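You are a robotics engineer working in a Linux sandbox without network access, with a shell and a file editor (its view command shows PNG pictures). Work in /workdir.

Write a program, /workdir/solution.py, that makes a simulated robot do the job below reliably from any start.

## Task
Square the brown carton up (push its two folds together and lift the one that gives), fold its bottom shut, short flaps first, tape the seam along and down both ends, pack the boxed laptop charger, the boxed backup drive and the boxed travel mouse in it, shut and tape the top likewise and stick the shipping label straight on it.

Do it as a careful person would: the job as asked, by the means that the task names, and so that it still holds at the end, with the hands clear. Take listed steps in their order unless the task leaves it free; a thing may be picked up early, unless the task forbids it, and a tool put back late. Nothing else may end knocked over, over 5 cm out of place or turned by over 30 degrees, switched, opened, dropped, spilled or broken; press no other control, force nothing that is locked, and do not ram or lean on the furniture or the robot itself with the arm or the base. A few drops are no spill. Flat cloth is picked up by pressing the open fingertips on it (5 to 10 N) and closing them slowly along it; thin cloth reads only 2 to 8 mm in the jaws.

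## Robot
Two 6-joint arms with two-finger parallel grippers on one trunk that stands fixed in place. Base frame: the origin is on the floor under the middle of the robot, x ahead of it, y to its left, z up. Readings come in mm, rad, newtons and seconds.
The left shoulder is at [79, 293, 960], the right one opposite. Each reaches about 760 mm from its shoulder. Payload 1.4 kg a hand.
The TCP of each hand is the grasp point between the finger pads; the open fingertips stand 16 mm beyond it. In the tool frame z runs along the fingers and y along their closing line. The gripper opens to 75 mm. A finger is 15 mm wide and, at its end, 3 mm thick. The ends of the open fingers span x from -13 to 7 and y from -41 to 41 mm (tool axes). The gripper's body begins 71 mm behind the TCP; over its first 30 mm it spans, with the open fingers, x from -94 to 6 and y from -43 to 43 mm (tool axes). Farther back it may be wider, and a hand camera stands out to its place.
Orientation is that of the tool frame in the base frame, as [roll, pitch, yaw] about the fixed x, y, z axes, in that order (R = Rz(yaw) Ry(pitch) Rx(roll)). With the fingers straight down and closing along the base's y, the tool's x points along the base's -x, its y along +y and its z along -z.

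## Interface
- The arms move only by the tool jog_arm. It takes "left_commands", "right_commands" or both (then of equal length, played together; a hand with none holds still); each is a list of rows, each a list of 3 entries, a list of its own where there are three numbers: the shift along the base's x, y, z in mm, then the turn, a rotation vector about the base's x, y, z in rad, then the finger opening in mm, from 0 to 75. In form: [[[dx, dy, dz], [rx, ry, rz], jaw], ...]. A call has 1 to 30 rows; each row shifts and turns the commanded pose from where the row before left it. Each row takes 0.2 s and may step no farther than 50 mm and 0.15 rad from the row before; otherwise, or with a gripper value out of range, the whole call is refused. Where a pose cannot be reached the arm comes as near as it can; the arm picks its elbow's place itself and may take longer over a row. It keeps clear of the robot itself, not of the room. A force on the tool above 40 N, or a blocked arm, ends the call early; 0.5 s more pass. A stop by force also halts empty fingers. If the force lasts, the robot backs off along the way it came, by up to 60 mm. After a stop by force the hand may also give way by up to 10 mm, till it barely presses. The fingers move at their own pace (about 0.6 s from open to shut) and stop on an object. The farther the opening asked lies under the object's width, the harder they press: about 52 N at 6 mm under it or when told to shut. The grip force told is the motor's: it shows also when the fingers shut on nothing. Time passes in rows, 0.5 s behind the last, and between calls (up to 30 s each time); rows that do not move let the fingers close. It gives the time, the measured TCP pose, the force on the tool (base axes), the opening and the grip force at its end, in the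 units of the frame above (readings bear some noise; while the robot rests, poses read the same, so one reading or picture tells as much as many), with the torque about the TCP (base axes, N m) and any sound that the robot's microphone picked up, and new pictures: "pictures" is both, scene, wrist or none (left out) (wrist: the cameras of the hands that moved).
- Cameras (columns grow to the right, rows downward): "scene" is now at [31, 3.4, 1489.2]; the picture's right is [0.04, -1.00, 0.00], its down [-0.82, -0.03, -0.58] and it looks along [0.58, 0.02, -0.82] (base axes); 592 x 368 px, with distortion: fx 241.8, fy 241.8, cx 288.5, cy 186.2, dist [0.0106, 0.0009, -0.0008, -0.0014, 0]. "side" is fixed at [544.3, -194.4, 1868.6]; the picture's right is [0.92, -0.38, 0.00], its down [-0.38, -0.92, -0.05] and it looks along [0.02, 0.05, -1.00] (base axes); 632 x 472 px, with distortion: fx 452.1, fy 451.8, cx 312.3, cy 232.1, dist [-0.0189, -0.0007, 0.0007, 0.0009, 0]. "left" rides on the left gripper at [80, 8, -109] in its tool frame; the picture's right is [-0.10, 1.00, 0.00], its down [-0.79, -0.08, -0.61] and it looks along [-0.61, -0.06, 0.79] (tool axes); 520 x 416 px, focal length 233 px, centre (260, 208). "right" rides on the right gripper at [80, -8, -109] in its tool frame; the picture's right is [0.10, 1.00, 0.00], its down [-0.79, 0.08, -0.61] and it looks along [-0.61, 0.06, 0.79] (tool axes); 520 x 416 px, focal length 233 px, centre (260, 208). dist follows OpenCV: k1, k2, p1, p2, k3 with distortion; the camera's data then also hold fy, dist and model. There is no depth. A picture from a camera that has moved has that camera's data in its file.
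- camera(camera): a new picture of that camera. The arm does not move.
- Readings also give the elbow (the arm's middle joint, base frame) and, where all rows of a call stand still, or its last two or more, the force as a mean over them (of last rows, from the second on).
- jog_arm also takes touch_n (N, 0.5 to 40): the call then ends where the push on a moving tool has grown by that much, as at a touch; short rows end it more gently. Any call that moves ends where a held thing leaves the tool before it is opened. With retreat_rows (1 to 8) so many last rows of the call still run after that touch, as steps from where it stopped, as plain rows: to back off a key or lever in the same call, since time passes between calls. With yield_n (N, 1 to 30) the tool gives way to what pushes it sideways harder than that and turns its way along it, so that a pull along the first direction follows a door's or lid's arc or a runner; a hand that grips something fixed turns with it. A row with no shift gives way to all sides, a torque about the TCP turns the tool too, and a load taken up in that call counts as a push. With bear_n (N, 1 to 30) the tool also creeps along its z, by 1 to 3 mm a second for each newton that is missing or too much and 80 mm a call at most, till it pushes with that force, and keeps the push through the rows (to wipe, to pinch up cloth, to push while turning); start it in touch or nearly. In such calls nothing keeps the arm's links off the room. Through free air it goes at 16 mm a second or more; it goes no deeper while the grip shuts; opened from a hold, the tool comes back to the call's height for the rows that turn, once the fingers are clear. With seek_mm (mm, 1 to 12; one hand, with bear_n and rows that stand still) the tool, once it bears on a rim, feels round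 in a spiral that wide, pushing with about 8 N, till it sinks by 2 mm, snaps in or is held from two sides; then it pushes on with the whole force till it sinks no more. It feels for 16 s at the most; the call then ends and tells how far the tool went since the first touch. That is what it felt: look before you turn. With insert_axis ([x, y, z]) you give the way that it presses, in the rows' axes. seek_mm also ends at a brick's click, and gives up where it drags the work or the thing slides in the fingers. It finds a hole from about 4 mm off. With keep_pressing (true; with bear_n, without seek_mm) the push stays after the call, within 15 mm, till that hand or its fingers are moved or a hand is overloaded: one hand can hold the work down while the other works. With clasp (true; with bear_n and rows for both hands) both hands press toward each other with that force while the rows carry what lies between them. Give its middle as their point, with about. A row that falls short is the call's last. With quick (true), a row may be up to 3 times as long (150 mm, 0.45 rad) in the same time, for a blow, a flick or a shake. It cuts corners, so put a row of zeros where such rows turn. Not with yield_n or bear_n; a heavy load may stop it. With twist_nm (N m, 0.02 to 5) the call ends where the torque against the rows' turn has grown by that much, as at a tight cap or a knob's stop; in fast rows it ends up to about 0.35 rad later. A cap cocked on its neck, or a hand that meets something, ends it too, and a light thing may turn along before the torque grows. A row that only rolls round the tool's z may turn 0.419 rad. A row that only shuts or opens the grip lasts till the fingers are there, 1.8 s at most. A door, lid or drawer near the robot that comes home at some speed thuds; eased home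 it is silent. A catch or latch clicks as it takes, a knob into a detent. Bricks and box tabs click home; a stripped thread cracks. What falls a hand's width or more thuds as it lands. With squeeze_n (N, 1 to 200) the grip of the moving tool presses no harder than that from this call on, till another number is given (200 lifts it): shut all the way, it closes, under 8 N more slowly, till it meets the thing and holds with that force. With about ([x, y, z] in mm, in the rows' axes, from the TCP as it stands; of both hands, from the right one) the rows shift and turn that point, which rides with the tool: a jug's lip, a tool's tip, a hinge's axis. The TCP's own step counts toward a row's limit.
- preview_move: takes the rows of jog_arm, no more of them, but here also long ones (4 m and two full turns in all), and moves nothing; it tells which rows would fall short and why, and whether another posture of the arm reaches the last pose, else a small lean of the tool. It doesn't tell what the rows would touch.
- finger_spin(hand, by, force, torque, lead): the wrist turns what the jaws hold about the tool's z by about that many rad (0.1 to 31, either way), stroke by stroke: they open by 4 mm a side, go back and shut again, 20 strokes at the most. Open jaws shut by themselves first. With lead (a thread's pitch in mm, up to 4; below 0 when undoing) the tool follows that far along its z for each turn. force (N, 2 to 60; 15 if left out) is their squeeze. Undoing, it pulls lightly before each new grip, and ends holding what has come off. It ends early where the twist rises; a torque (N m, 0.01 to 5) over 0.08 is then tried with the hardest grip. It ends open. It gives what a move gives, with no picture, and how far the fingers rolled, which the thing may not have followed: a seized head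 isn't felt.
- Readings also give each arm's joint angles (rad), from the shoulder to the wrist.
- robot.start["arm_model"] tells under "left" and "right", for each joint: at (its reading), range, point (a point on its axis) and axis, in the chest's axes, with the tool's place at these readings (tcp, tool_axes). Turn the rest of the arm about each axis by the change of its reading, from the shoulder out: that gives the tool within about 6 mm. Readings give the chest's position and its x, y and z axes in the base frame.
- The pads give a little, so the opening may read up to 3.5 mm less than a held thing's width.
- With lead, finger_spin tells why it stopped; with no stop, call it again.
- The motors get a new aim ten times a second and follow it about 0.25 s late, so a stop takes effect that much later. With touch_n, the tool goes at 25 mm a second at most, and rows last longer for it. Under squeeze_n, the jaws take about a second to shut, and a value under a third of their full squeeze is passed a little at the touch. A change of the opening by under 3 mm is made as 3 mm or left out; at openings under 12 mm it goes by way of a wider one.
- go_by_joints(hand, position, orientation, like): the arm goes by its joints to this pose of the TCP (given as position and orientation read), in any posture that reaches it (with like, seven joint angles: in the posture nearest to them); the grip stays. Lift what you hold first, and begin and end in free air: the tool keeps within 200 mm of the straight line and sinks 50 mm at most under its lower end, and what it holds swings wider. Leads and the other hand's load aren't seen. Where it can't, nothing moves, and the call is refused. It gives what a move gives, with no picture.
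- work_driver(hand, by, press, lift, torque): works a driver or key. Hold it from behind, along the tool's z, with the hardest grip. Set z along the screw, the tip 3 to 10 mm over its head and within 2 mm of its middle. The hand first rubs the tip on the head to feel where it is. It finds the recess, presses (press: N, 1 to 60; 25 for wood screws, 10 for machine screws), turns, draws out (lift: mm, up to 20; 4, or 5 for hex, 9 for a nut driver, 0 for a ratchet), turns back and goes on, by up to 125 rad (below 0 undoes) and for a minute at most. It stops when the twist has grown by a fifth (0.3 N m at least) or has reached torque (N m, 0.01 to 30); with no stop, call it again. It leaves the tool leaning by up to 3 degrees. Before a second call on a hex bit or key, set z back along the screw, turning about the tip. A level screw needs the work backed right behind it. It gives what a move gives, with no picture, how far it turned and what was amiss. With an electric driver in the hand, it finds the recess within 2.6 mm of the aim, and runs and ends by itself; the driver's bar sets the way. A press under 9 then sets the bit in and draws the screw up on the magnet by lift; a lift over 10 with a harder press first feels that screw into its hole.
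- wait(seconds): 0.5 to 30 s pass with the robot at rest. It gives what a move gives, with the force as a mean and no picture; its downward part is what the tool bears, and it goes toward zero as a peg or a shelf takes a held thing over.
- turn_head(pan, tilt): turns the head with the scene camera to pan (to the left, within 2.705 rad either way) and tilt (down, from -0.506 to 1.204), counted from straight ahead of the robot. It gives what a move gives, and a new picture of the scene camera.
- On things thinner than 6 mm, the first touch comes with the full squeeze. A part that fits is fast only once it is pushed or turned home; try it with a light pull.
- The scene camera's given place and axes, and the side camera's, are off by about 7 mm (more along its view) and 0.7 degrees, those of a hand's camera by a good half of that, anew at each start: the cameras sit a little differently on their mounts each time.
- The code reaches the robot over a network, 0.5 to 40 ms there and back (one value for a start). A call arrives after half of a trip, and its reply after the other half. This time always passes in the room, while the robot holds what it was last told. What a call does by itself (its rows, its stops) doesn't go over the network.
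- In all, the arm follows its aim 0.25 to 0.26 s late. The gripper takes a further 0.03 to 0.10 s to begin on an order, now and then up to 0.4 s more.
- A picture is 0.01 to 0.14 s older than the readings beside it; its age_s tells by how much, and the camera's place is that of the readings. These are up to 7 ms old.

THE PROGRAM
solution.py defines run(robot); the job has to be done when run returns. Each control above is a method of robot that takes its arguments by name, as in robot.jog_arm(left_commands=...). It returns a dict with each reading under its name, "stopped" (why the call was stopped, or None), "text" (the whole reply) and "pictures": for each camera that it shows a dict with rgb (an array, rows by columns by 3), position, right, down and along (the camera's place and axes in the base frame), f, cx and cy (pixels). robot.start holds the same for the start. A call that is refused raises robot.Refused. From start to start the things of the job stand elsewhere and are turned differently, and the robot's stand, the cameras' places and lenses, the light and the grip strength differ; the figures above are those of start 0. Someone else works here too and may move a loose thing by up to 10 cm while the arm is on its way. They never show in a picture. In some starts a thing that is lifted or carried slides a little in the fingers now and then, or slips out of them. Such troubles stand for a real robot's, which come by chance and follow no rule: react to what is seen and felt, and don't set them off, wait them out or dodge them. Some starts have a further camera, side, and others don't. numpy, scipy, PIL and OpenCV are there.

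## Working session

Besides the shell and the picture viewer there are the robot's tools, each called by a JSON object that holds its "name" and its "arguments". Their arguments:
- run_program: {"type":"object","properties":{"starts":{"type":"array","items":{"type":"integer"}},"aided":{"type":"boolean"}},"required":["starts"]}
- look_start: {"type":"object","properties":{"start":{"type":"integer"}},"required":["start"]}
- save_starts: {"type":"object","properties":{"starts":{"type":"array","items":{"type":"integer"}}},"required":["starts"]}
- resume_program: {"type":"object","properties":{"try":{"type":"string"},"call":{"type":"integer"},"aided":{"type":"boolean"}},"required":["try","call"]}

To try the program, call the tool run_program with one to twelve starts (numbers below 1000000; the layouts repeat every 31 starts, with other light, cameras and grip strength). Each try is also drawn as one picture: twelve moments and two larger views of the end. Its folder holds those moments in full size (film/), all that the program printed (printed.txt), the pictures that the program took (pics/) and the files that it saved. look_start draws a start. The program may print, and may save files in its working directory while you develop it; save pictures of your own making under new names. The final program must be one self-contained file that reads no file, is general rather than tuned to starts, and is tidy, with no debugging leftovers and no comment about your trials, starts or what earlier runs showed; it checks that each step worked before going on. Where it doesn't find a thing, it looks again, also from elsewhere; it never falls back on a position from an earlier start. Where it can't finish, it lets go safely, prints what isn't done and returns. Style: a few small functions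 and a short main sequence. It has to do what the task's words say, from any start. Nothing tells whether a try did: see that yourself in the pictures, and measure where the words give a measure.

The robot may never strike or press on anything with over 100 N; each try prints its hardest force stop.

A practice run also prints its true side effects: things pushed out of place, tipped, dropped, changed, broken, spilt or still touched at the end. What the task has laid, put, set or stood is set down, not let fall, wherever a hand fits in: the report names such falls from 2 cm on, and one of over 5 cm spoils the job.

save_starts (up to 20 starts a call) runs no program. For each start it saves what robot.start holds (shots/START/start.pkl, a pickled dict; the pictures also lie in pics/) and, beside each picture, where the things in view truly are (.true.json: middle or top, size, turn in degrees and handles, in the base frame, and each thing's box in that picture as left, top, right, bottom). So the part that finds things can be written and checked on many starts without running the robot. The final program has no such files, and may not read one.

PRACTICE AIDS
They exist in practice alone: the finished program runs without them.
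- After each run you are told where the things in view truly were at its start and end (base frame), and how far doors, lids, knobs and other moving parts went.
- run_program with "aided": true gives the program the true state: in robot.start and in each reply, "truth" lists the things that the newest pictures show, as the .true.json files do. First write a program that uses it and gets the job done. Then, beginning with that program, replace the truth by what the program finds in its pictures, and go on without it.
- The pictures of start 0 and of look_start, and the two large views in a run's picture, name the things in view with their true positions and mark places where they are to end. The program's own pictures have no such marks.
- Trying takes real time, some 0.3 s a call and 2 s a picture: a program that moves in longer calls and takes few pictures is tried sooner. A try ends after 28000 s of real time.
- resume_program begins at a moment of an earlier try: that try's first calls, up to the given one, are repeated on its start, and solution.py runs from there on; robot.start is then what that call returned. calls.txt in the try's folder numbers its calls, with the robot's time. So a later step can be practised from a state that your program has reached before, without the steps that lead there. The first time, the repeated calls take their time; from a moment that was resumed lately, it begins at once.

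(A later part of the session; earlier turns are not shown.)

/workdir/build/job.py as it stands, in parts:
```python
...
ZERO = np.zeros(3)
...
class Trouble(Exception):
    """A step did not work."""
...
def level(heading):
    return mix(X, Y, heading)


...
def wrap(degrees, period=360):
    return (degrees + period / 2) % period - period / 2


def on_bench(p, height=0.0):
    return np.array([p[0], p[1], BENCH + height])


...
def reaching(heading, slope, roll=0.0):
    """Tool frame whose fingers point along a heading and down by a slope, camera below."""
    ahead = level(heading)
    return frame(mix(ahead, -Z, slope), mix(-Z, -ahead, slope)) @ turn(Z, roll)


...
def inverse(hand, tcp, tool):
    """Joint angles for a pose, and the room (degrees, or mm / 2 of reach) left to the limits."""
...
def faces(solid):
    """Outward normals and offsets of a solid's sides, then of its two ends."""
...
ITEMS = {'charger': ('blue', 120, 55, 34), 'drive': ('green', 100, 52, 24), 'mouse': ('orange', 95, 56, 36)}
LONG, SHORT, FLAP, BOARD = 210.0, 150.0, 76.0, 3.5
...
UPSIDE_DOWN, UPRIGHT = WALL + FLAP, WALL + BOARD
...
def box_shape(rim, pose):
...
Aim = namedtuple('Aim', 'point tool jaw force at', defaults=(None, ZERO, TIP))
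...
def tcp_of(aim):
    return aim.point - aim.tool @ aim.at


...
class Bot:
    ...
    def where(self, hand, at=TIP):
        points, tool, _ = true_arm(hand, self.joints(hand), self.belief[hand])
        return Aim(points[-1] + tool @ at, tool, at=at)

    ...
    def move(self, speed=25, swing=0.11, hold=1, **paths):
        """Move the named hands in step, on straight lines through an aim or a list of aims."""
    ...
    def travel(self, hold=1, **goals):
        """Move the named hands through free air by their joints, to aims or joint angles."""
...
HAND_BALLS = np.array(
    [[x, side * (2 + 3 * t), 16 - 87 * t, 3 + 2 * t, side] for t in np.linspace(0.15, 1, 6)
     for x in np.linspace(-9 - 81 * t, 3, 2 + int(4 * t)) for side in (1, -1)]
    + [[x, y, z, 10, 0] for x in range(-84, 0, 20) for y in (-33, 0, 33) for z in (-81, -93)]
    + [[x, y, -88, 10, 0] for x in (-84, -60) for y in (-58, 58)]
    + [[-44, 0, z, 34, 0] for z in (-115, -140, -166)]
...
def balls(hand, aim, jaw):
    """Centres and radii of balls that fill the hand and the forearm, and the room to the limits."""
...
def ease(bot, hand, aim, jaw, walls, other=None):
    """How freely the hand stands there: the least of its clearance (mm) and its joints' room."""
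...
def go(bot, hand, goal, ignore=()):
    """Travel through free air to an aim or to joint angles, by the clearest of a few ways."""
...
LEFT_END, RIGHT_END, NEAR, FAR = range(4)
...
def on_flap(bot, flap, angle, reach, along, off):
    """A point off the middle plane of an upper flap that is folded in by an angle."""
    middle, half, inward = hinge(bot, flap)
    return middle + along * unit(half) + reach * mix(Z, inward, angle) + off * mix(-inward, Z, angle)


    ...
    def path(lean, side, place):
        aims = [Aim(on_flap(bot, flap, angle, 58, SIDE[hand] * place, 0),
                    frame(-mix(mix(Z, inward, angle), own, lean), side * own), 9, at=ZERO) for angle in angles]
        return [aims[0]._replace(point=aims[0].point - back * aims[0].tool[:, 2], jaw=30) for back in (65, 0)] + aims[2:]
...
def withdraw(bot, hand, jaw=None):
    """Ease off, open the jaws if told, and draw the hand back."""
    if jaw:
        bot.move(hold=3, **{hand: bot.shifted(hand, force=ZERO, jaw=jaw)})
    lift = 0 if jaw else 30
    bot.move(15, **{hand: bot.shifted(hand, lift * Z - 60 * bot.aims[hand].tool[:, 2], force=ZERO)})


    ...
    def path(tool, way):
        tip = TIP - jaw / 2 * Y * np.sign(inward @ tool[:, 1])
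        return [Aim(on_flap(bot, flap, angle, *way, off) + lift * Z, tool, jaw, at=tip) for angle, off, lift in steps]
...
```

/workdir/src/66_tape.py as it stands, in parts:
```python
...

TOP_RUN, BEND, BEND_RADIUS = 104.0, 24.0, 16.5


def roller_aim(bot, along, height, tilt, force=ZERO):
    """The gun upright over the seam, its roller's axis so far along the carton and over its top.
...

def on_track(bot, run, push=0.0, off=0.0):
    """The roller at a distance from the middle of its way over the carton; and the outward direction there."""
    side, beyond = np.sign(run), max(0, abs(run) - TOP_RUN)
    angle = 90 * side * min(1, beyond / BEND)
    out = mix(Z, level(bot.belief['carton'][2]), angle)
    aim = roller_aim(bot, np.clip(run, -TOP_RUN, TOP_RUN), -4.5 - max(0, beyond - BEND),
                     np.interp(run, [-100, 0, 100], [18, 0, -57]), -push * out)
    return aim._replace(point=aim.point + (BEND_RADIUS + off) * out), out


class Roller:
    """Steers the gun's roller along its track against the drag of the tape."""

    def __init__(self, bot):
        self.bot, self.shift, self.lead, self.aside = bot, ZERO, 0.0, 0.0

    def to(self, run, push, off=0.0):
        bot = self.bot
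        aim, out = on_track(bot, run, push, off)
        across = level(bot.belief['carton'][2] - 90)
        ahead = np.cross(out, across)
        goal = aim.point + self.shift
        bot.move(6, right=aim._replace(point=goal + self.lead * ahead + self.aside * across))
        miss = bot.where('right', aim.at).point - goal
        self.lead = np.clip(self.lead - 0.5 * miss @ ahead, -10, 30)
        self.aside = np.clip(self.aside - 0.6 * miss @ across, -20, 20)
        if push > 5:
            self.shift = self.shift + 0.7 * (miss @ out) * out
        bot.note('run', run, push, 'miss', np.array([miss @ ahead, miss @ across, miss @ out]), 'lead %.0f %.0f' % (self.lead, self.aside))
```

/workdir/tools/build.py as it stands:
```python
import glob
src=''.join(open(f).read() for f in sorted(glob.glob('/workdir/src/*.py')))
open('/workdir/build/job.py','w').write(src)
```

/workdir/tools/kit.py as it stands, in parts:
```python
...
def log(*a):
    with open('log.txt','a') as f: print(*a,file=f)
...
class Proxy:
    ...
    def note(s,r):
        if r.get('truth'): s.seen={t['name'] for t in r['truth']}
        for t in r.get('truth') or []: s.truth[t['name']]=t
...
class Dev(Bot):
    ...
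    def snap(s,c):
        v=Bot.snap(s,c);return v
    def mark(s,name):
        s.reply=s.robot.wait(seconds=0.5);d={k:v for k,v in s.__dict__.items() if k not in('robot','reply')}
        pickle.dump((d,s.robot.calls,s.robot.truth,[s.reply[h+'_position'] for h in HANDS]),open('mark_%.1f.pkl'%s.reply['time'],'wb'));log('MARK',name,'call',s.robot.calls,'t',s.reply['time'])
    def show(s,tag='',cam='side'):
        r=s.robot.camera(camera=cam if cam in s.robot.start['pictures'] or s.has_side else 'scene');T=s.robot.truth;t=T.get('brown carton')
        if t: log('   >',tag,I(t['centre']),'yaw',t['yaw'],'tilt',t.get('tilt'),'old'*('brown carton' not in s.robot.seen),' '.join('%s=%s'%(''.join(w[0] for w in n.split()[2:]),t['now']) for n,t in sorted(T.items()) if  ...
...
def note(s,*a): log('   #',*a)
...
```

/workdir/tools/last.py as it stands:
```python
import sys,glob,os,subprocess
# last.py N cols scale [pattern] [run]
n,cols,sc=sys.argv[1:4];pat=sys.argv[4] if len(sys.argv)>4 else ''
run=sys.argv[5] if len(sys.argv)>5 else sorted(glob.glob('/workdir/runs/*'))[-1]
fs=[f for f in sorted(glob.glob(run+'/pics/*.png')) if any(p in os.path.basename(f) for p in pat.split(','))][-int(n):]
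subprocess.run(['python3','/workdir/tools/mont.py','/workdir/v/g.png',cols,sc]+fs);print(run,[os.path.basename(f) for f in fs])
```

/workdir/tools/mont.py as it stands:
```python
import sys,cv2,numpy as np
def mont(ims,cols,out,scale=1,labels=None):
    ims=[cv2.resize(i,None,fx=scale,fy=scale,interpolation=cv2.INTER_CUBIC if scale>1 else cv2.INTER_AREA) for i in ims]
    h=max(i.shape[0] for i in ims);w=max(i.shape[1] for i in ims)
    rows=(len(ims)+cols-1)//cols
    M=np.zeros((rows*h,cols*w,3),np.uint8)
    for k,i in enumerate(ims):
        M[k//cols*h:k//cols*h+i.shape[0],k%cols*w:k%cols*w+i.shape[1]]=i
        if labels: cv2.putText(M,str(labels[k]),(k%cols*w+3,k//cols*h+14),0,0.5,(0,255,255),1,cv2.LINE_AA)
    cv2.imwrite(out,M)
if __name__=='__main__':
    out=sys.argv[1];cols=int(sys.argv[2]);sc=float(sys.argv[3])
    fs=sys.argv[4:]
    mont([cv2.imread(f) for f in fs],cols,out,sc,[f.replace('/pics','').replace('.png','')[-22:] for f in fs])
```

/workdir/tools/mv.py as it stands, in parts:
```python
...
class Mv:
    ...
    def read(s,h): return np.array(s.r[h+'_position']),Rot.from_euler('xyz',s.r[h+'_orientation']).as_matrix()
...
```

View /workdir/v/g.png

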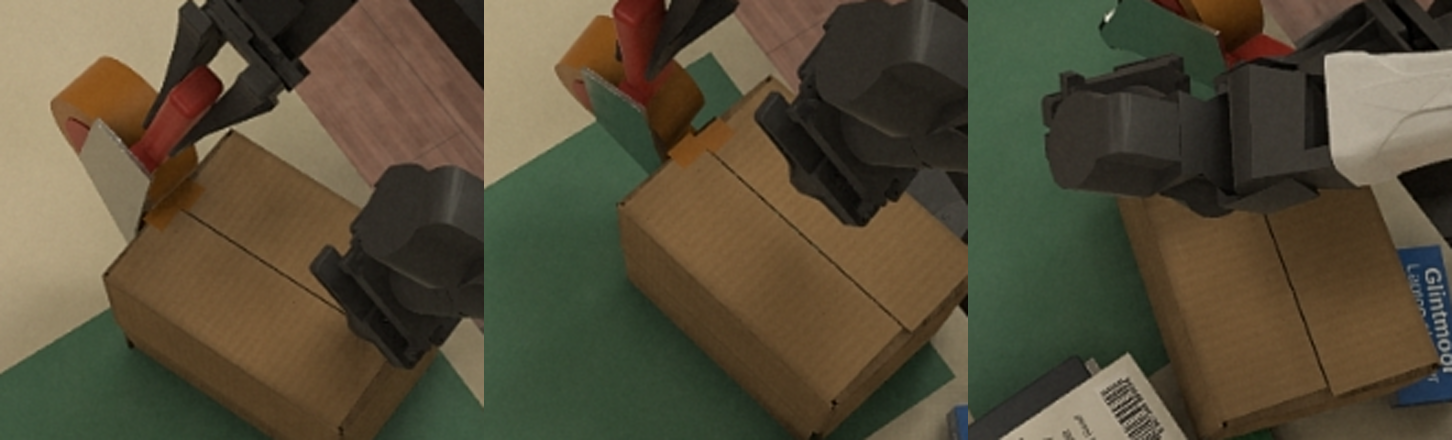

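View /workdir/runs/052_start1/film.png

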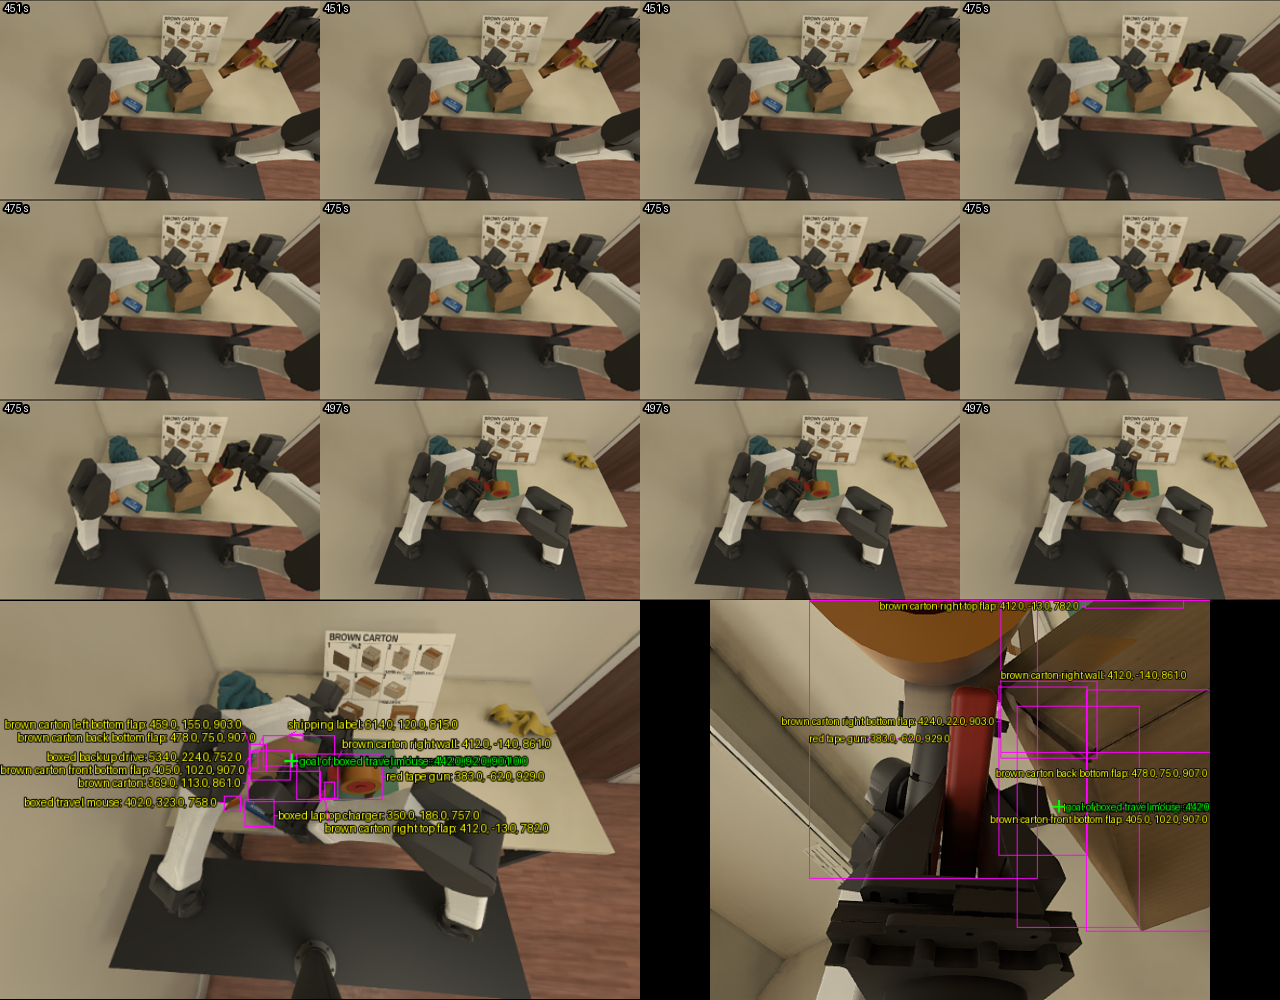

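```bash
cd /workdir; python3 - <<'E'
s=open('src/66_tape.py').read()
s=s[:s.index('def on_track')].replace("TOP_RUN, BEND, BEND_RADIUS = 104.0, 24.0, 16.5\n","END_WALL, ROLLER_PUSH = LONG / 2 + BOARD + 12, 8.0\n")
s+='''class Roller:
    """Steers the gun's roller over the carton against the drag of the tape."""

    def __init__(self, bot):
        self.bot, self.shift, self.lead = bot, ZERO, ZERO

    def to(self, along, height, out=ZERO, push=ROLLER_PUSH, within=20):
        """Bring the roller to a place; out is the normal of the face that it presses on."""
        bot = self.bot
        aim = roller_aim(bot, along, height, np.interp(along, [-100, 0, 100], [18, 0, -57]), -push * out)
        for _ in range(6):
            self.lead = self.lead - (self.lead @ out) * out
            bot.move(6, right=aim._replace(point=aim.point + self.shift + self.lead))
            miss = bot.where('right', aim.at).point - aim.point - self.shift
            self.shift = self.shift + 0.7 * (miss @ out) * out
            self.lead = np.clip(self.lead - 0.6 * miss, -25, 25)
            m = level(bot.belief['carton'][2]); F = np.array([m, np.cross(m, Z), Z])
            bot.note(along, height, 'miss', F @ miss, 'lead', np.round(F @ self.lead), 'shift', np.round(F @ self.shift))
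            if abs(miss @ out) > 14 or np.linalg.norm(miss) > 30:
                break
            if np.linalg.norm(miss) < within:
                return
        raise Trouble('the roller has left its track')
'''
open('src/66_tape.py','w').write(s)
E
cat > solution.py <<'E'
import sys; sys.path.insert(0,'/workdir/tools')
from kit import *
@guard
def run(b):
    m=level(b.belief['carton'][2]);r=Roller(b);W=END_WALL
    b.move(15,right=[roller_aim(b,-W-35,-58,18),roller_aim(b,-W-8,-58,18)])
    r.to(-W-6,-58);r.to(-W,-58,-m,4);r.to(-W,-58,-m)
    for h in(-46,-34,-22,-10):r.to(-W,h,-m)
    r.to(-W,-4,-m,4);r.to(-W-1,8);r.to(-W+5,18,within=5);r.to(-101,18,within=4)
    r.to(-101,13,Z,4)
    for s in(-101,-88,-74,-60,-45,-30,-15):r.to(s,13,Z)
    b.show();b.mark('half')
    withdraw(b,'left');b.show()
    pt=on_flap(b,FAR,90,18,20,2)
    a=Aim(pt,reaching(-75,40,-70),0)
    b.move(15,left=[a._replace(point=pt+40*Z),a,a._replace(force=-12*Z)]);b.show()
    for s in(0,15,30,45,60,75,88,98):r.to(s,13,Z)
    b.show();b.mark('end')
E
python3 tools/build.py
```

```text
(no output)
```

{"name": "resume_program", "arguments": {"try": "048_start1", "call": 217, "aided": true}}

```text
start 1: the program ran to its end; ended at 492 s after 33 calls; force stops 0; side effects: carton back bottom is still touched; ct gun is still touched; picture: runs/053_start1/film.png
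truly, at the start (base frame, mm): brown carton middle [450.0, -115.0, 742.0], turned -90.0 degrees; boxed laptop charger middle [350.0, 186.0, 757.0], turned 62.0 degrees; brown carton inside top [410.0, -115.0, 818.0], turned -90.0 degrees; boxed backup drive middle [489.0, 132.0, 752.0], turned -122.0 degrees; boxed travel mouse middle [402.0, 323.0, 758.0], turned 32.0 degrees; shipping label middle [614.0, 120.0, 815.0], turned -90.0 degrees; brown carton left bottom flap middle [370.0, -85.0, 748.0], turned to 0.0 degrees (shut 90.0, open 0.0); brown carton front bottom flap middle [366.0, -115.0, 742.0], turned to 0.0 degrees (shut 90.0, open 0.0); brown carton left wall middle [450.0, -85.0, 748.0], turned to 2.0 degrees (shut 90.0, open 0.0); brown carton back bottom flap middle [366.0, -265.0, 751.0], turned to 0.0 degrees (shut 90.0, open 0.0); brown carton back wall middle [450.0, -265.0, 751.0], turned to 178.0 degrees (shut 90.0, open 0.0); brown carton left top flap middle [530.0, -85.0, 748.0], turned to 0.0 degrees (shut 90.0, open 0.0); brown carton front top flap middle [534.0, -115.0, 742.0], turned to 0.0 degrees (shut 90.0, open 0.0); brown carton back top flap middle [534.0, -265.0, 751.0], turned to 0.0 degrees (shut 90.0, open 0.0); label feeder middle [640.0, 120.0, 777.0], turned -90.0 degrees
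truly, at the end (base frame, mm): brown carton middle [354.0, -175.0, 861.0], turned -71.0 degrees; boxed laptop charger middle [350.0, 186.0, 757.0], turned 62.0 degrees; brown carton inside top [427.0, -150.0, 901.0], turned -71.0 degrees; boxed backup drive middle [489.0, 132.0, 752.0], turned -122.0 degrees; boxed travel mouse middle [402.0, 323.0, 758.0], turned 32.0 degrees; shipping label middle [614.0, 120.0, 815.0], turned -90.0 degrees; brown carton back bottom flap middle [465.0, -142.0, 907.0], turned to 90.3 degrees (shut 90.0, open 0.0); brown carton left bottom flap middle [404.0, -88.0, 903.0], turned to 90.0 degrees (shut 90.0, open 0.0); brown carton back wall middle [501.0, -130.0, 861.0], turned to 92.2 degrees (shut 90.0, open 0.0); brown carton front bottom flap middle [391.0, -162.0, 907.0], turned to 90.3 degrees (shut 90.0, open 0.0); red tape gun middle [387.0, -55.0, 1061.0], turned -71.0 degrees; brown carton left wall middle [393.0, -51.0, 861.0], turned to 87.8 degrees (shut 90.0, open 0.0); brown carton right bottom flap middle [452.0, -217.0, 903.0], turned to 90.0 degrees (shut 90.0, open 0.0); brown carton back top flap middle [499.0, -130.0, 778.0], turned to 2.9 degrees (shut 90.0, open 0.0); brown carton right wall middle [463.0, -253.0, 861.0], turned to 87.8 degrees (shut 90.0, open 0.0); brown carton left top flap middle [393.0, -51.0, 781.0], turned to 0.2 degrees (shut 90.0, open 0.0)
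truly, parts that move: brown carton left bottom flap turns from 90 (shut) to 0 (open) degrees: 0 at the start, 0 to 90 on the way, 90 at the end; brown carton front bottom flap turns from 90 (shut) to 0 (open) degrees: 0 at the start, 0 to 90.3 on the way, 90.3 at the end; brown carton left wall turns from 90 (shut) to 0 (open) degrees: 2 at the start, 2 to 87.9 on the way, 87.8 at the end; brown carton back bottom flap turns from 90 (shut) to 0 (open) degrees: 0 at the start, 0 to 90.3 on the way, 90.3 at the end; brown carton back wall turns from 90 (shut) to 0 (open) degrees: 178 at the start, 92.1 to 178 on the way, 92.2 at the end; brown carton left top flap turns from 90 (shut) to 0 (open) degrees: 0 at the start, 0 to 0.2 on the way, 0.2 at the end; brown carton front top flap turns from 90 (shut) to 0 (open) degrees: 0 at the start, -5.1 to 0 on the way, -1.6 at the end; brown carton back top flap turns from 90 (shut) to 0 (open) degrees: 0 at the start, 0 to 7 on the way, 2.9 at the end
```

```bash
cd /workdir; tools/lg 80 160; python3 tools/last.py 4 4 0.75
```

```text
run:6 454 r [472 -275 848] e [-3 -2 -3] [0 0 1] F [1 -2 -4] g22 
 # -126.5 -58 miss [-2.1 -2.6 -2.7] lead [1. 2. 2.] shift [0. 0. 0.]
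 # -120.5 -58 miss [-5. -0.5 -2.8] lead [3. 2. 3.] shift [-4. 0. 0.]
 # -120.5 -58 miss [0.7 -0.3 1.1] lead [-0. 2. 3.] shift [-3. 0. 0.]
 # -120.5 -46 miss [1.4 -0.7 -3.4] lead [-1. 2. 5.] shift [-2. 0. 0.]
 ~ heard: rip
 # -120.5 -34 miss [1.4 0.2 -0.6] lead [-1. 2. 5.] shift [-1. 0. 0.]
 # -120.5 -22 miss [0.7 -0.4 -1.3] lead [-0. 3. 6.] shift [-1. 0. 0.]
 ~ heard: rip
 # -120.5 -10 miss [1.9 0.9 -0.3] lead [-1. 2. 6.] shift [1. 0. 0.]
 # -120.5 -4 miss [-2.5 1.6 2.9] lead [1. 1. 4.] shift [-1. 0. 0.]
 # -121.5 8 miss [2.4 3.7 5.4] lead [0. -1. 1.] shift [-1. 0. 0.]
 # -115.5 18 miss [1.4 -0.1 -1.3] lead [-1. -1. 2.] shift [-1. 0. 0.]
 # -101 18 miss [0.6 -1.8 0.4] lead [-1. -0. 1.] shift [-1. 0. 0.]
 ~ heard: rip
 # -101 13 miss [3.9 -2.5 -0.5] lead [-3. 1. 0.] shift [-1. 0. -0.]
 # -101 13 miss [0.8 -1.3 -0.3] lead [-4. 2. 0.] shift [-1. 0. -1.]
 ~ heard: rip
 # -88 13 miss [-3.6 1.7 0.5] lead [-2. 1. -0.] shift [-1. 0. -0.]
 # -74 13 miss [-6.9 3.5 0.5] lead [2. -1. -0.] shift [-1. 0. 0.]
 ~ heard: rip
 # -60 13 miss [-5.5 4.3 1. ] lead [6. -3. -1.] shift [-1. 0. 1.]
 ~ heard: rip
 # -45 13 miss [-2.2 0.8 1.8] lead [7. -4. -1.] shift [-1. 0. 2.]
 ~ heard: rip
 # -30 13 miss [2.6 -2.2 -0.1] lead [5. -3. 0.] shift [-1. 0. 2.]
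 ~ heard: rip
 # -15 13 miss [2. -0.7 -0.2] lead [4. -2. 0.] shift [-1. 0. 2.]
 > [359 -177 861] yaw -70 tilt 90 bbf=90.3 btf=7 fbf=90.3 ftf=-5.1 lbf=90 lw=87.8 rbf=90 
MARK half call 239 t 478.8
withdraw:1075 481 l [368 -68 981] e [2 -3 -4] [0 0 1] F [0 0 -2] g45 
 > [355 -175 861] yaw -71 tilt 90 bbf=90.3 btf=3.5 fbf=90.3 ftf=-2.2 lbf=90 lw=87.8 rbf=90 
run:16 485 l [475 -118 909] e [-6 -1 0] [0 0 -1] F [0 2 16] g0 
 > [354 -175 861] yaw -71 tilt 90 bbf=90.3 btf=2.9 fbf=90.3 ftf=-1.6 lbf=90 lw=87.8 rbf=90 
 ~ heard: rip
 # 0 13 miss [4.4 -1.1 0.2] lead [2. -1. -0.] shift [-1. 0. 2.]
 ~ heard: rip
 # 15 13 miss [8.7 -0.3 -0.3] lead [-4. -1. 0.] shift [-1. 0. 2.]
 # 30 13 miss [2.9 0.9 2. ] lead [-5. -2. -1.] shift [-1. 0. 3.]
 ~ heard: rip
 # 45 13 miss [-1.4 -2.6 -0.6] lead [-5. -0. 0.] shift [-1. 0. 3.]
 # 60 13 miss [-6.4 -6. -1.2] lead [-1. 3. 1.] shift [-1. 0. 2.]
 TROUBLE a pose is out of reach [array([389, 4, 1102])]
FAILED Trouble('a pose is out of reach') [('run', 17), ('to', 1182), ('move', 635)]
 > [354 -175 861] yaw -71 tilt 90 bbf=90.3 btf=2.9 fbf=90.3 lbf=90 lw=87.8 rbf=90 
/workdir/runs/053_start1 ['278_side.png', '281_side.png', '283_side.png', '290_side.png']
```

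View /workdir/v/g.png

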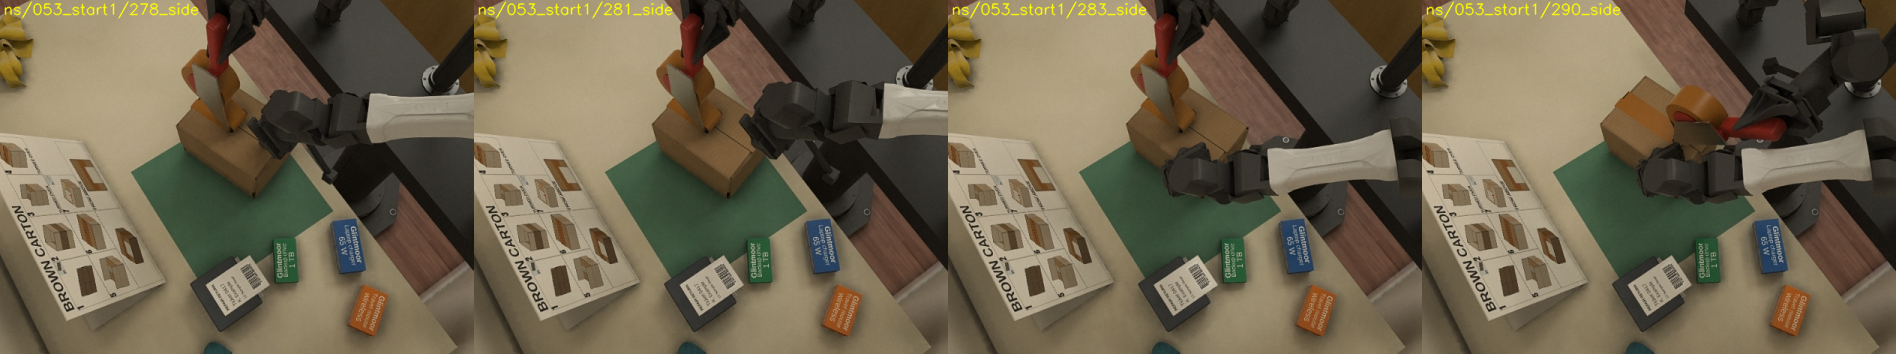

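```bash
cd /workdir; cat > solution.py <<'E'
import sys; sys.path.insert(0,'/workdir/tools')
from kit import *
@guard
def run(b):
    m=level(b.belief['carton'][2]);r=Roller(b);W=END_WALL;r.shift=2*Z-m
    withdraw(b,'left');b.travel(left=np.array([-0.3,-0.3,1.35,0.55,1.57,0]))
    for s in(0,20,40,60,75,88,99):r.to(s,13,Z)
    b.show()
    r.to(99,13,Z,3);r.to(104,17);r.to(W-2,14,within=4);r.to(W+5,-4,within=4);b.show();b.mark('corner')
    for h in(-20,-40,-60):r.to(W+3,h)
    b.show();b.snap('scene')
    for t in(-50,-43,-36,-29,-22,-15):
        b.move(6,right=roller_aim(b,W+5+(t+57)*.35,-60,t));log('tilt',t)
    b.show()
    b.move(10,right=[roller_aim(b,W+60,-40,-30),roller_aim(b,W+60,60,-30)]);b.show()
    b.travel(right=roller_aim(b,-190,80,5))
    e=roller_aim(b,108,-30,0).point
    t=reaching(-70,40);go(b,'left',Aim(e-t@[-10,0,130],t,75));b.snap('left')
E

```

```text
(no output)
```

{"name": "resume_program", "arguments": {"try": "053_start1", "call": 239, "aided": true}}

```text
start 1: the program ran to its end; ended at 526 s after 34 calls; force stops 0; side effects: ct gun is still touched; picture: runs/054_start1/film.png
truly, at the start (base frame, mm): brown carton middle [450.0, -115.0, 742.0], turned -90.0 degrees; boxed laptop charger middle [350.0, 186.0, 757.0], turned 62.0 degrees; brown carton inside top [410.0, -115.0, 818.0], turned -90.0 degrees; boxed backup drive middle [489.0, 132.0, 752.0], turned -122.0 degrees; boxed travel mouse middle [402.0, 323.0, 758.0], turned 32.0 degrees; shipping label middle [614.0, 120.0, 815.0], turned -90.0 degrees; brown carton left bottom flap middle [370.0, -85.0, 748.0], turned to 0.0 degrees (shut 90.0, open 0.0); brown carton front bottom flap middle [366.0, -115.0, 742.0], turned to 0.0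 degrees (shut 90.0, open 0.0); brown carton left wall middle [450.0, -85.0, 748.0], turned to 2.0 degrees (shut 90.0, open 0.0); brown carton back bottom flap middle [366.0, -265.0, 751.0], turned to 0.0 degrees (shut 90.0, open 0.0); brown carton back wall middle [450.0, -265.0, 751.0], turned to 178.0 degrees (shut 90.0, open 0.0); brown carton left top flap middle [530.0, -85.0, 748.0], turned to 0.0 degrees (shut 90.0, open 0.0); brown carton front top flap middle [534.0, -115.0, 742.0], turned to 0.0 degrees (shut 90.0, open 0.0); brown carton back top flap middle [534.0, -265.0, 751.0], turned to 0.0 degrees (shut 90.0, open 0.0); label feeder middle [640.0, 120.0, 777.0], turned -90.0 degrees
truly, at the end (base frame, mm): brown carton middle [358.0, -195.0, 861.0], turned -69.0 degrees; boxed laptop charger middle [350.0, 186.0, 757.0], turned 62.0 degrees; brown carton inside top [430.0, -168.0, 901.0], turned -69.0 degrees; boxed backup drive middle [489.0, 132.0, 752.0], turned -122.0 degrees; boxed travel mouse middle [402.0, 323.0, 758.0], turned 32.0 degrees; shipping label middle [614.0, 120.0, 815.0], turned -90.0 degrees; red tape gun middle [506.0, -387.0, 1118.0], turned 109.0 degrees; brown carton left wall middle [394.0, -70.0, 861.0], turned to 87.8 degrees (shut 90.0, open 0.0); brown carton left bottom flap middle [406.0, -106.0, 903.0], turned to 90.0 degrees (shut 90.0, open 0.0); brown carton left top flap middle [394.0, -70.0, 782.0], turned to 0.2 degrees (shut 90.0, open 0.0); brown carton front bottom flap middle [394.0, -181.0, 907.0], turned to 90.3 degrees (shut 90.0, open 0.0); brown carton back bottom flap middle [468.0, -159.0, 907.0], turned to 90.3 degrees (shut 90.0, open 0.0); brown carton back wall middle [504.0, -146.0, 861.0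], turned to 92.2 degrees (shut 90.0, open 0.0); brown carton back top flap middle [504.0, -146.0, 778.0], turned to 0.8 degrees (shut 90.0, open 0.0); brown carton front top flap middle [359.0, -194.0, 778.0], turned to 0.5 degrees (shut 90.0, open 0.0); brown carton right bottom flap middle [457.0, -234.0, 903.0], turned to 90.0 degrees (shut 90.0, open 0.0)
truly, parts that move: brown carton left bottom flap turns from 90 (shut) to 0 (open) degrees: 0 at the start, 0 to 90 on the way, 90 at the end; brown carton front bottom flap turns from 90 (shut) to 0 (open) degrees: 0 at the start, 0 to 90.3 on the way, 90.3 at the end; brown carton left wall turns from 90 (shut) to 0 (open) degrees: 2 at the start, 2 to 87.9 on the way, 87.8 at the end; brown carton back bottom flap turns from 90 (shut) to 0 (open) degrees: 0 at the start, 0 to 90.3 on the way, 90.3 at the end; brown carton back wall turns from 90 (shut) to 0 (open) degrees: 178 at the start, 92.1 to 178 on the way, 92.2 at the end; brown carton left top flap turns from 90 (shut) to 0 (open) degrees: 0 at the start, 0 to 0.2 on the way, 0.2 at the end; brown carton front top flap turns from 90 (shut) to 0 (open) degrees: 0 at the start, -5.1 to 0.5 on the way, 0.5 at the end; brown carton back top flap turns from 90 (shut) to 0 (open) degrees: 0 at the start, 0 to 7 on the way, 0.8 at the end
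```

```bash
cd /workdir; tools/lg 80 160; python3 tools/last.py 8 4 0.75
```

```text
withdraw:1075 481 l [368 -68 981] e [2 -3 -4] [0 0 1] F [0 1 -1] g45 
run:6 485 l [421 407 1332] e [-2 -5 -6] [1 1 -1] F [0 0 -1] g45 
 ~ heard: rip
 # 0 13 miss [2.5 0.1 0.3] lead [-1. -0. -0.] shift [-1. 0. 2.]
 ~ heard: rip
 # 20 13 miss [2.2 2.6 0.7] lead [-3. -2. -0.] shift [-1. 0. 3.]
 # 40 13 miss [-4.1 -1.6 -0.7] lead [-0. -1. 0.] shift [-1. 0. 2.]
 ~ heard: rip
 # 60 13 miss [-7.6 -6.6 -1.1] lead [4. 3. 1.] shift [-1. 0. 1.]
 ~ heard: rip
 # 75 13 miss [-1.6 -5.4 -1.4] lead [5. 7. 1.] shift [-1. 0. 1.]
 ~ heard: rip
 # 88 13 miss [0.6 -2. -0.9] lead [5. 8. 1.] shift [-1. 0. -0.]
 ~ heard: rip
 # 99 13 miss [1.1 -0.1 -1.9] lead [4. 8. 1.] shift [-1. 0. -1.]
 > [352 -176 861] yaw -71 tilt 90 bbf=90.3 fbf=90.3 lbf=90 lw=87.8 rbf=90 
 # 99 13 miss [1.6 3.5 1.1] lead [3. 6. -1.] shift [-1. 0. -1.]
 # 104 17 miss [6.4 5.5 1. ] lead [-1. 2. -1.] shift [-1. 0. -1.]
 # 118.5 14 miss [3.4 2.1 -0.7] lead [-3. 1. -1.] shift [-1. 0. -1.]
 # 118.5 14 miss [3.1 2. -0.4] lead [-5. -0. -1.] shift [-1. 0. -1.]
 # 125.5 -4 miss [-2.2 -1.1 3. ] lead [-3. 1. -2.] shift [-1. 0. -1.]
 > [352 -178 861] yaw -71 tilt 90 bbf=90.3 fbf=90.3 lbf=90 lw=87.8 rbf=90 
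MARK corner call 256 t 501.3
 # 123.5 -20 miss [-0.7 -1.9 1. ] lead [-3. 2. -3.] shift [-1. 0. -1.]
 # 123.5 -40 miss [0.6 0.6 -2.6] lead [-3. 1. -1.] shift [-1. 0. -1.]
 # 123.5 -60 miss [1.2 1. 0.9] lead [-4. 1. -2.] shift [-1. 0. -1.]
 > [353 -179 861] yaw -71 tilt 90 bbf=90.3 fbf=90.3 lbf=90 lw=87.8 rbf=90 
run:13 507 r [387 -32 852] e [-1 -1 3] [-1 -1 0] F [1 2 -4] g22 
tilt -50
run:13 508 r [388 -29 852] e [1 1 3] [0 -1 0] F [1 2 -4] g22 
tilt -43
run:13 509 r [387 -28 851] e [0 -1 2] [-1 -1 0] F [1 2 -4] g22 
tilt -36
run:13 510 r [387 -23 850] e [1 2 1] [0 -1 0] F [1 2 -4] g22 
tilt -29
run:13 512 r [387 -21 851] e [2 1 2] [0 -1 0] F [1 2 -4] g22 
tilt -22
run:13 513 r [386 -23 849] e [2 -3 0] [-1 -1 0] F [1 1 -4] g22 
tilt -15
 > [358 -195 861] yaw -69 tilt 90 bbf=90.3 fbf=90.3 lbf=90 lw=87.8 rbf=90 
 ~ heard: snap
run:15 516 r [367 24 967] e [-3 6 -1] [1 0 1] F [1 -2 -6] g22 
 > [358 -195 861] yaw -69 tilt 90 bbf=90.3 fbf=90.3 lbf=90 lw=87.8 rbf=90 
run:16 522 r [489 -329 984] e [-7 2 -5] [0 1 -1] F [2 -1 -3] g22 
go:779 526 l [358 50 955] e [0 1 0] [1 0 1] F [1 0 0] g74 
/workdir/runs/054_start1 ['290_side.png', '297_side.png', '302_side.png', '303_scene.png', '310_side.png', '312_side.png', '315_left.png']
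```

View /workdir/v/g.png

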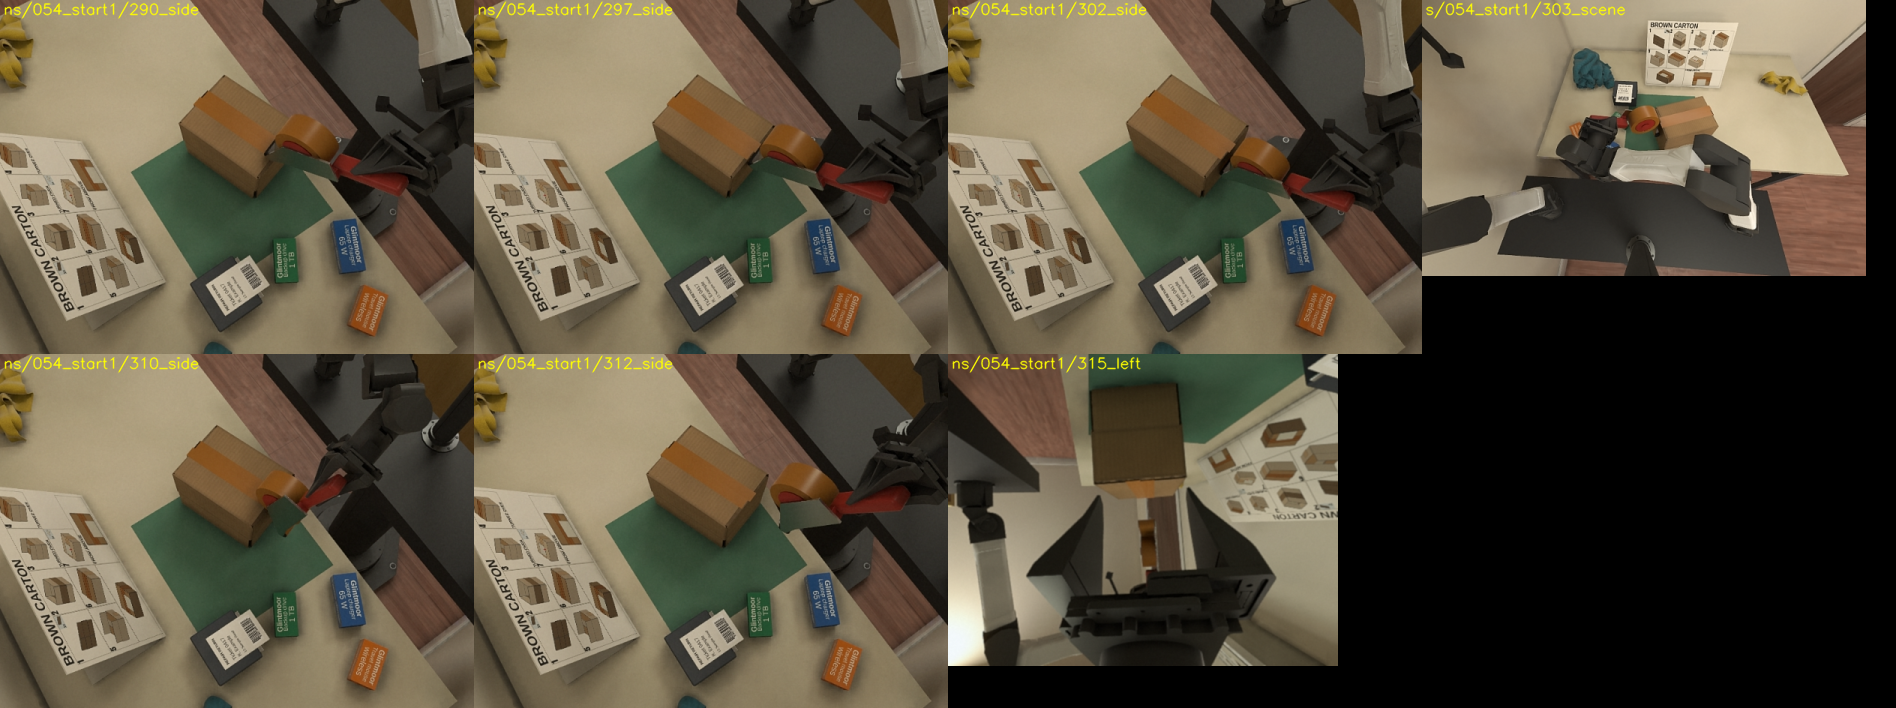

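```bash
cd /workdir
cat > tools/s7.py <<'E'
import sys;sys.path[:0]=['/workdir/build','/workdir/tools']
from job import *
import itertools
def best(c,psi,flaps,name,al,ac,yaw,others=()):
    pose=np.r_[c,psi,0,flaps];walls=[faces(s) for s in box_shape(UPRIGHT,pose)]
    mid=on_bench(c)+al*level(psi)+ac*level(psi-90);_,L,W,H=ITEMS[name];out=(-99,)
    for h in(psi+yaw,psi+yaw+180):
      for s in range(40,121,10):
        for off in(-25,0,25):
            t=reaching(h,s);a=Aim(mid+off*level(h)+(7+max(21,H-8))*Z,t,at=ZERO)
            if 2*inverse('left',tcp_of(a),t)[1]<out[0]:continue
            e=min(ease(None,'left',a._replace(point=a.point+u*Z),W+8,walls) for u in(0,25,50,75))
            if e>out[0]:out=(round(e),round(wrap(h)),s,off)
    return out
if __name__=='__main__':
  for c,psi in(((440,-140),130),((430,-140),110),((420,-140),90),((420,-120),70),((400,-60),130)):
    for fl in([-70,0,-12,-12],[0,0,-60,-60],[-70,0,-60,-60],[-70,-70,-60,-60]):
        print(c,psi,fl,'across',[best(c,psi,fl,'drive',al,0,90) for al in(-66,0,66)],'along',[best(c,psi,fl,'drive',al,ac,0)[0] for al in(-50,0,50) for ac in(-34,34)],flush=True)
E
time python3 tools/s7.py
```

```text
(440, -140) 130 [-70, 0, -12, -12] across [(-99,), (-58, -140, 100, -25), (-3, 40, 70, -25)] along [-8, -8, -11, -11, -8, -8]
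(440, -140) 130 [0, 0, -60, -60] across [(-99,), (-58, -140, 100, -25), (-2, -140, 90, -25)] along [0, 0, -4, -4, -4, -4]
(440, -140) 130 [-70, 0, -60, -60] across [(-99,), (-58, -140, 100, -25), (2, 40, 90, -25)] along [0, 0, -11, -11, -4, -4]
(440, -140) 130 [-70, -70, -60, -60] across [(-99,), (-58, -140, 100, -25), (2, 40, 90, -25)] along [0, 0, -11, -11, -4, -4]
(430, -140) 110 [-70, 0, -12, -12] across [(-72, 20, 40, 0), (-9, -160, 120, 25), (-3, 20, 70, -25)] along [-8, -8, -11, -11, -7, -8]
(430, -140) 110 [0, 0, -60, -60] across [(-72, 20, 40, 0), (-6, 20, 40, -25), (-2, -160, 90, -25)] along [0, 0, -4, -4, 0, -4]
(430, -140) 110 [-70, 0, -60, -60] across [(-72, 20, 40, 0), (-6, 20, 40, -25), (2, -160, 90, -25)] along [0, 0, -11, -11, -4, -4]
(430, -140) 110 [-70, -70, -60, -60] across [(-72, 20, 40, 0), (-6, 20, 40, -25), (2, -160, 90, -25)] along [0, 0, -11, -11, -4, -4]
(420, -140) 90 [-70, 0, -12, -12] across [(-9, -180, 120, 25), (-5, 0, 60, 0), (-3, 0, 70, -25)] along [-8, -8, -8, -11, -7, -8]
(420, -140) 90 [0, 0, -60, -60] across [(-5, 0, 40, -25), (-5, 0, 40, -25), (-5, 0, 40, -25)] along [0, -1, -4, -5, 0, -5]
(420, -140) 90 [-70, 0, -60, -60] across [(-5, 0, 40, -25), (-5, 0, 40, -25), (-5, 0, 40, -25)] along [0, -1, -8, -11, -4, -4]
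(420, -140) 90 [-70, -70, -60, -60] across [(-5, 0, 40, -25), (-5, 0, 40, -25), (-5, 0, 40, -25)] along [0, -1, -8, -11, -4, -4]
(420, -120) 70 [-70, 0, -12, -12] across [(-5, -20, 60, 0), (-3, -20, 70, -25), (-3, -20, 70, -25)] along [-6, -6, -6, -6, -6, -8]
(420, -120) 70 [0, 0, -60, -60] across [(-5, -20, 40, -25), (-5, -20, 40, -25), (-5, -20, 40, -25)] along [0, -2, 1, -8, 0, -4]
(420, -120) 70 [-70, 0, -60, -60] across [(-5, -20, 40, -25), (-5, -20, 40, -25), (-5, -20, 40, -25)] along [0, -2, 3, -6, 3, -5]
(420, -120) 70 [-70, -70, -60, -60] across [(-5, -20, 40, -25), (-5, -20, 40, -25), (-5, -20, 40, -25)] along [0, -2, 3, -6, 3, -5]
(400, -60) 130 [-70, 0, -12, -12] across [(-37, -140, 110, -25), (-3, 40, 70, -25), (-3, 40, 70, -25)] along [-7, -7, -7, -7, -7, -7]
(400, -60) 130 [0, 0, -60, -60] across [(-37, -140, 110, -25), (2, 40, 90, -25), (-2, -140, 90, -25)] along [0, 0, -1, -2, 0, 0]
(400, -60) 130 [-70, 0, -60, -60] across [(-37, -140, 110, -25), (2, 40, 90, -25), (2, 40, 90, -25)] along [0, 0, 3, 3, 3, 3]
(400, -60) 130 [-70, -70, -60, -60] across [(-37, -140, 110, -25), (2, 40, 90, -25), (2, 40, 90, -25)] along [3, 3, 3, 3, 3, 3]
real	0m6.225s
user	0m6.291s
sys	0m0.058s
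```

```bash
cd /workdir; cat > tools/s7.py <<'E'
import sys;sys.path[:0]=['/workdir/build','/workdir/tools']
from job import *
def best(hand,c,psi,flaps,ac,name='charger'):
    pose=np.r_[c,psi,0,flaps];S=box_shape(UPRIGHT,pose);walls=[faces(s) for s in S]
    _,L,W,H=ITEMS[name];out=(-99,);nf=(HAND_BALLS[:,4]!=0).sum()
    for al in range(-33,34,11):
     mid=on_bench(c)+al*level(psi)+ac*level(psi-90)
     for h in(psi,psi+180):
      for s in range(45,121,5):
        for off in(-15,0,15):
            t=reaching(h,s);e=99
            for u in(0,25,50,75,110):
                a=Aim(mid+off*level(h)+(7+max(21,H-10)+u)*Z,t,at=ZERO);C,r,room=balls(hand,a,W+8)
                e=min(e,2*room)
                if e<=out[0]:break
                e=min(e,(np.min([(C@n.T-o).max(1) for n,o in walls],0)-r)[nf:].min(),(np.min([(C@n.T-o).max(1) for n,o in walls[:4]],0)-r)[:nf].min())
            if e>out[0]:out=(round(e),al,round(wrap(h)),s,off)
    return out
if __name__=='__main__':
  for hand,c,psi in(('right',(440,-140),130),('left',(440,-140),130),('left',(420,-110),130),('left',(380,-120),90),('left',(400,-130),110)):
    for fl in([0,0,-60,-60],[-70,0,-60,-60]):
        print(hand,c,psi,fl,[best(hand,c,psi,fl,ac) for ac in(-33,33)],flush=True)
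E
time python3 tools/s7.py
```

```text
right (440, -140) 130 [0, 0, -60, -60] [(5, -11, -50, 85, 0), (5, -11, -50, 85, 0)]
right (440, -140) 130 [-70, 0, -60, -60] [(7, -22, -50, 80, -15), (7, -22, -50, 80, -15)]
left (440, -140) 130 [0, 0, -60, -60] [(-1, -33, -50, 50, 15), (-1, -33, -50, 50, 15)]
left (440, -140) 130 [-70, 0, -60, -60] [(-1, -33, -50, 50, 15), (-1, -33, -50, 50, 15)]
left (420, -110) 130 [0, 0, -60, -60] [(-1, -33, -50, 60, 15), (-1, -33, -50, 50, 15)]
left (420, -110) 130 [-70, 0, -60, -60] [(-1, -33, -50, 60, 15), (-1, -33, -50, 50, 15)]
left (380, -120) 90 [0, 0, -60, -60] [(4, -33, -90, 70, 0), (-1, -33, -90, 50, 15)]
left (380, -120) 90 [-70, 0, -60, -60] [(7, 0, -90, 80, -15), (-1, -33, -90, 50, 15)]
left (400, -130) 110 [0, 0, -60, -60] [(-1, -33, -70, 50, 15), (-1, -33, -70, 50, 15)]
left (400, -130) 110 [-70, 0, -60, -60] [(1, 33, -70, 80, 0), (-1, -33, -70, 50, 15)]
real	0m5.304s
user	0m5.397s
sys	0m0.063s
```

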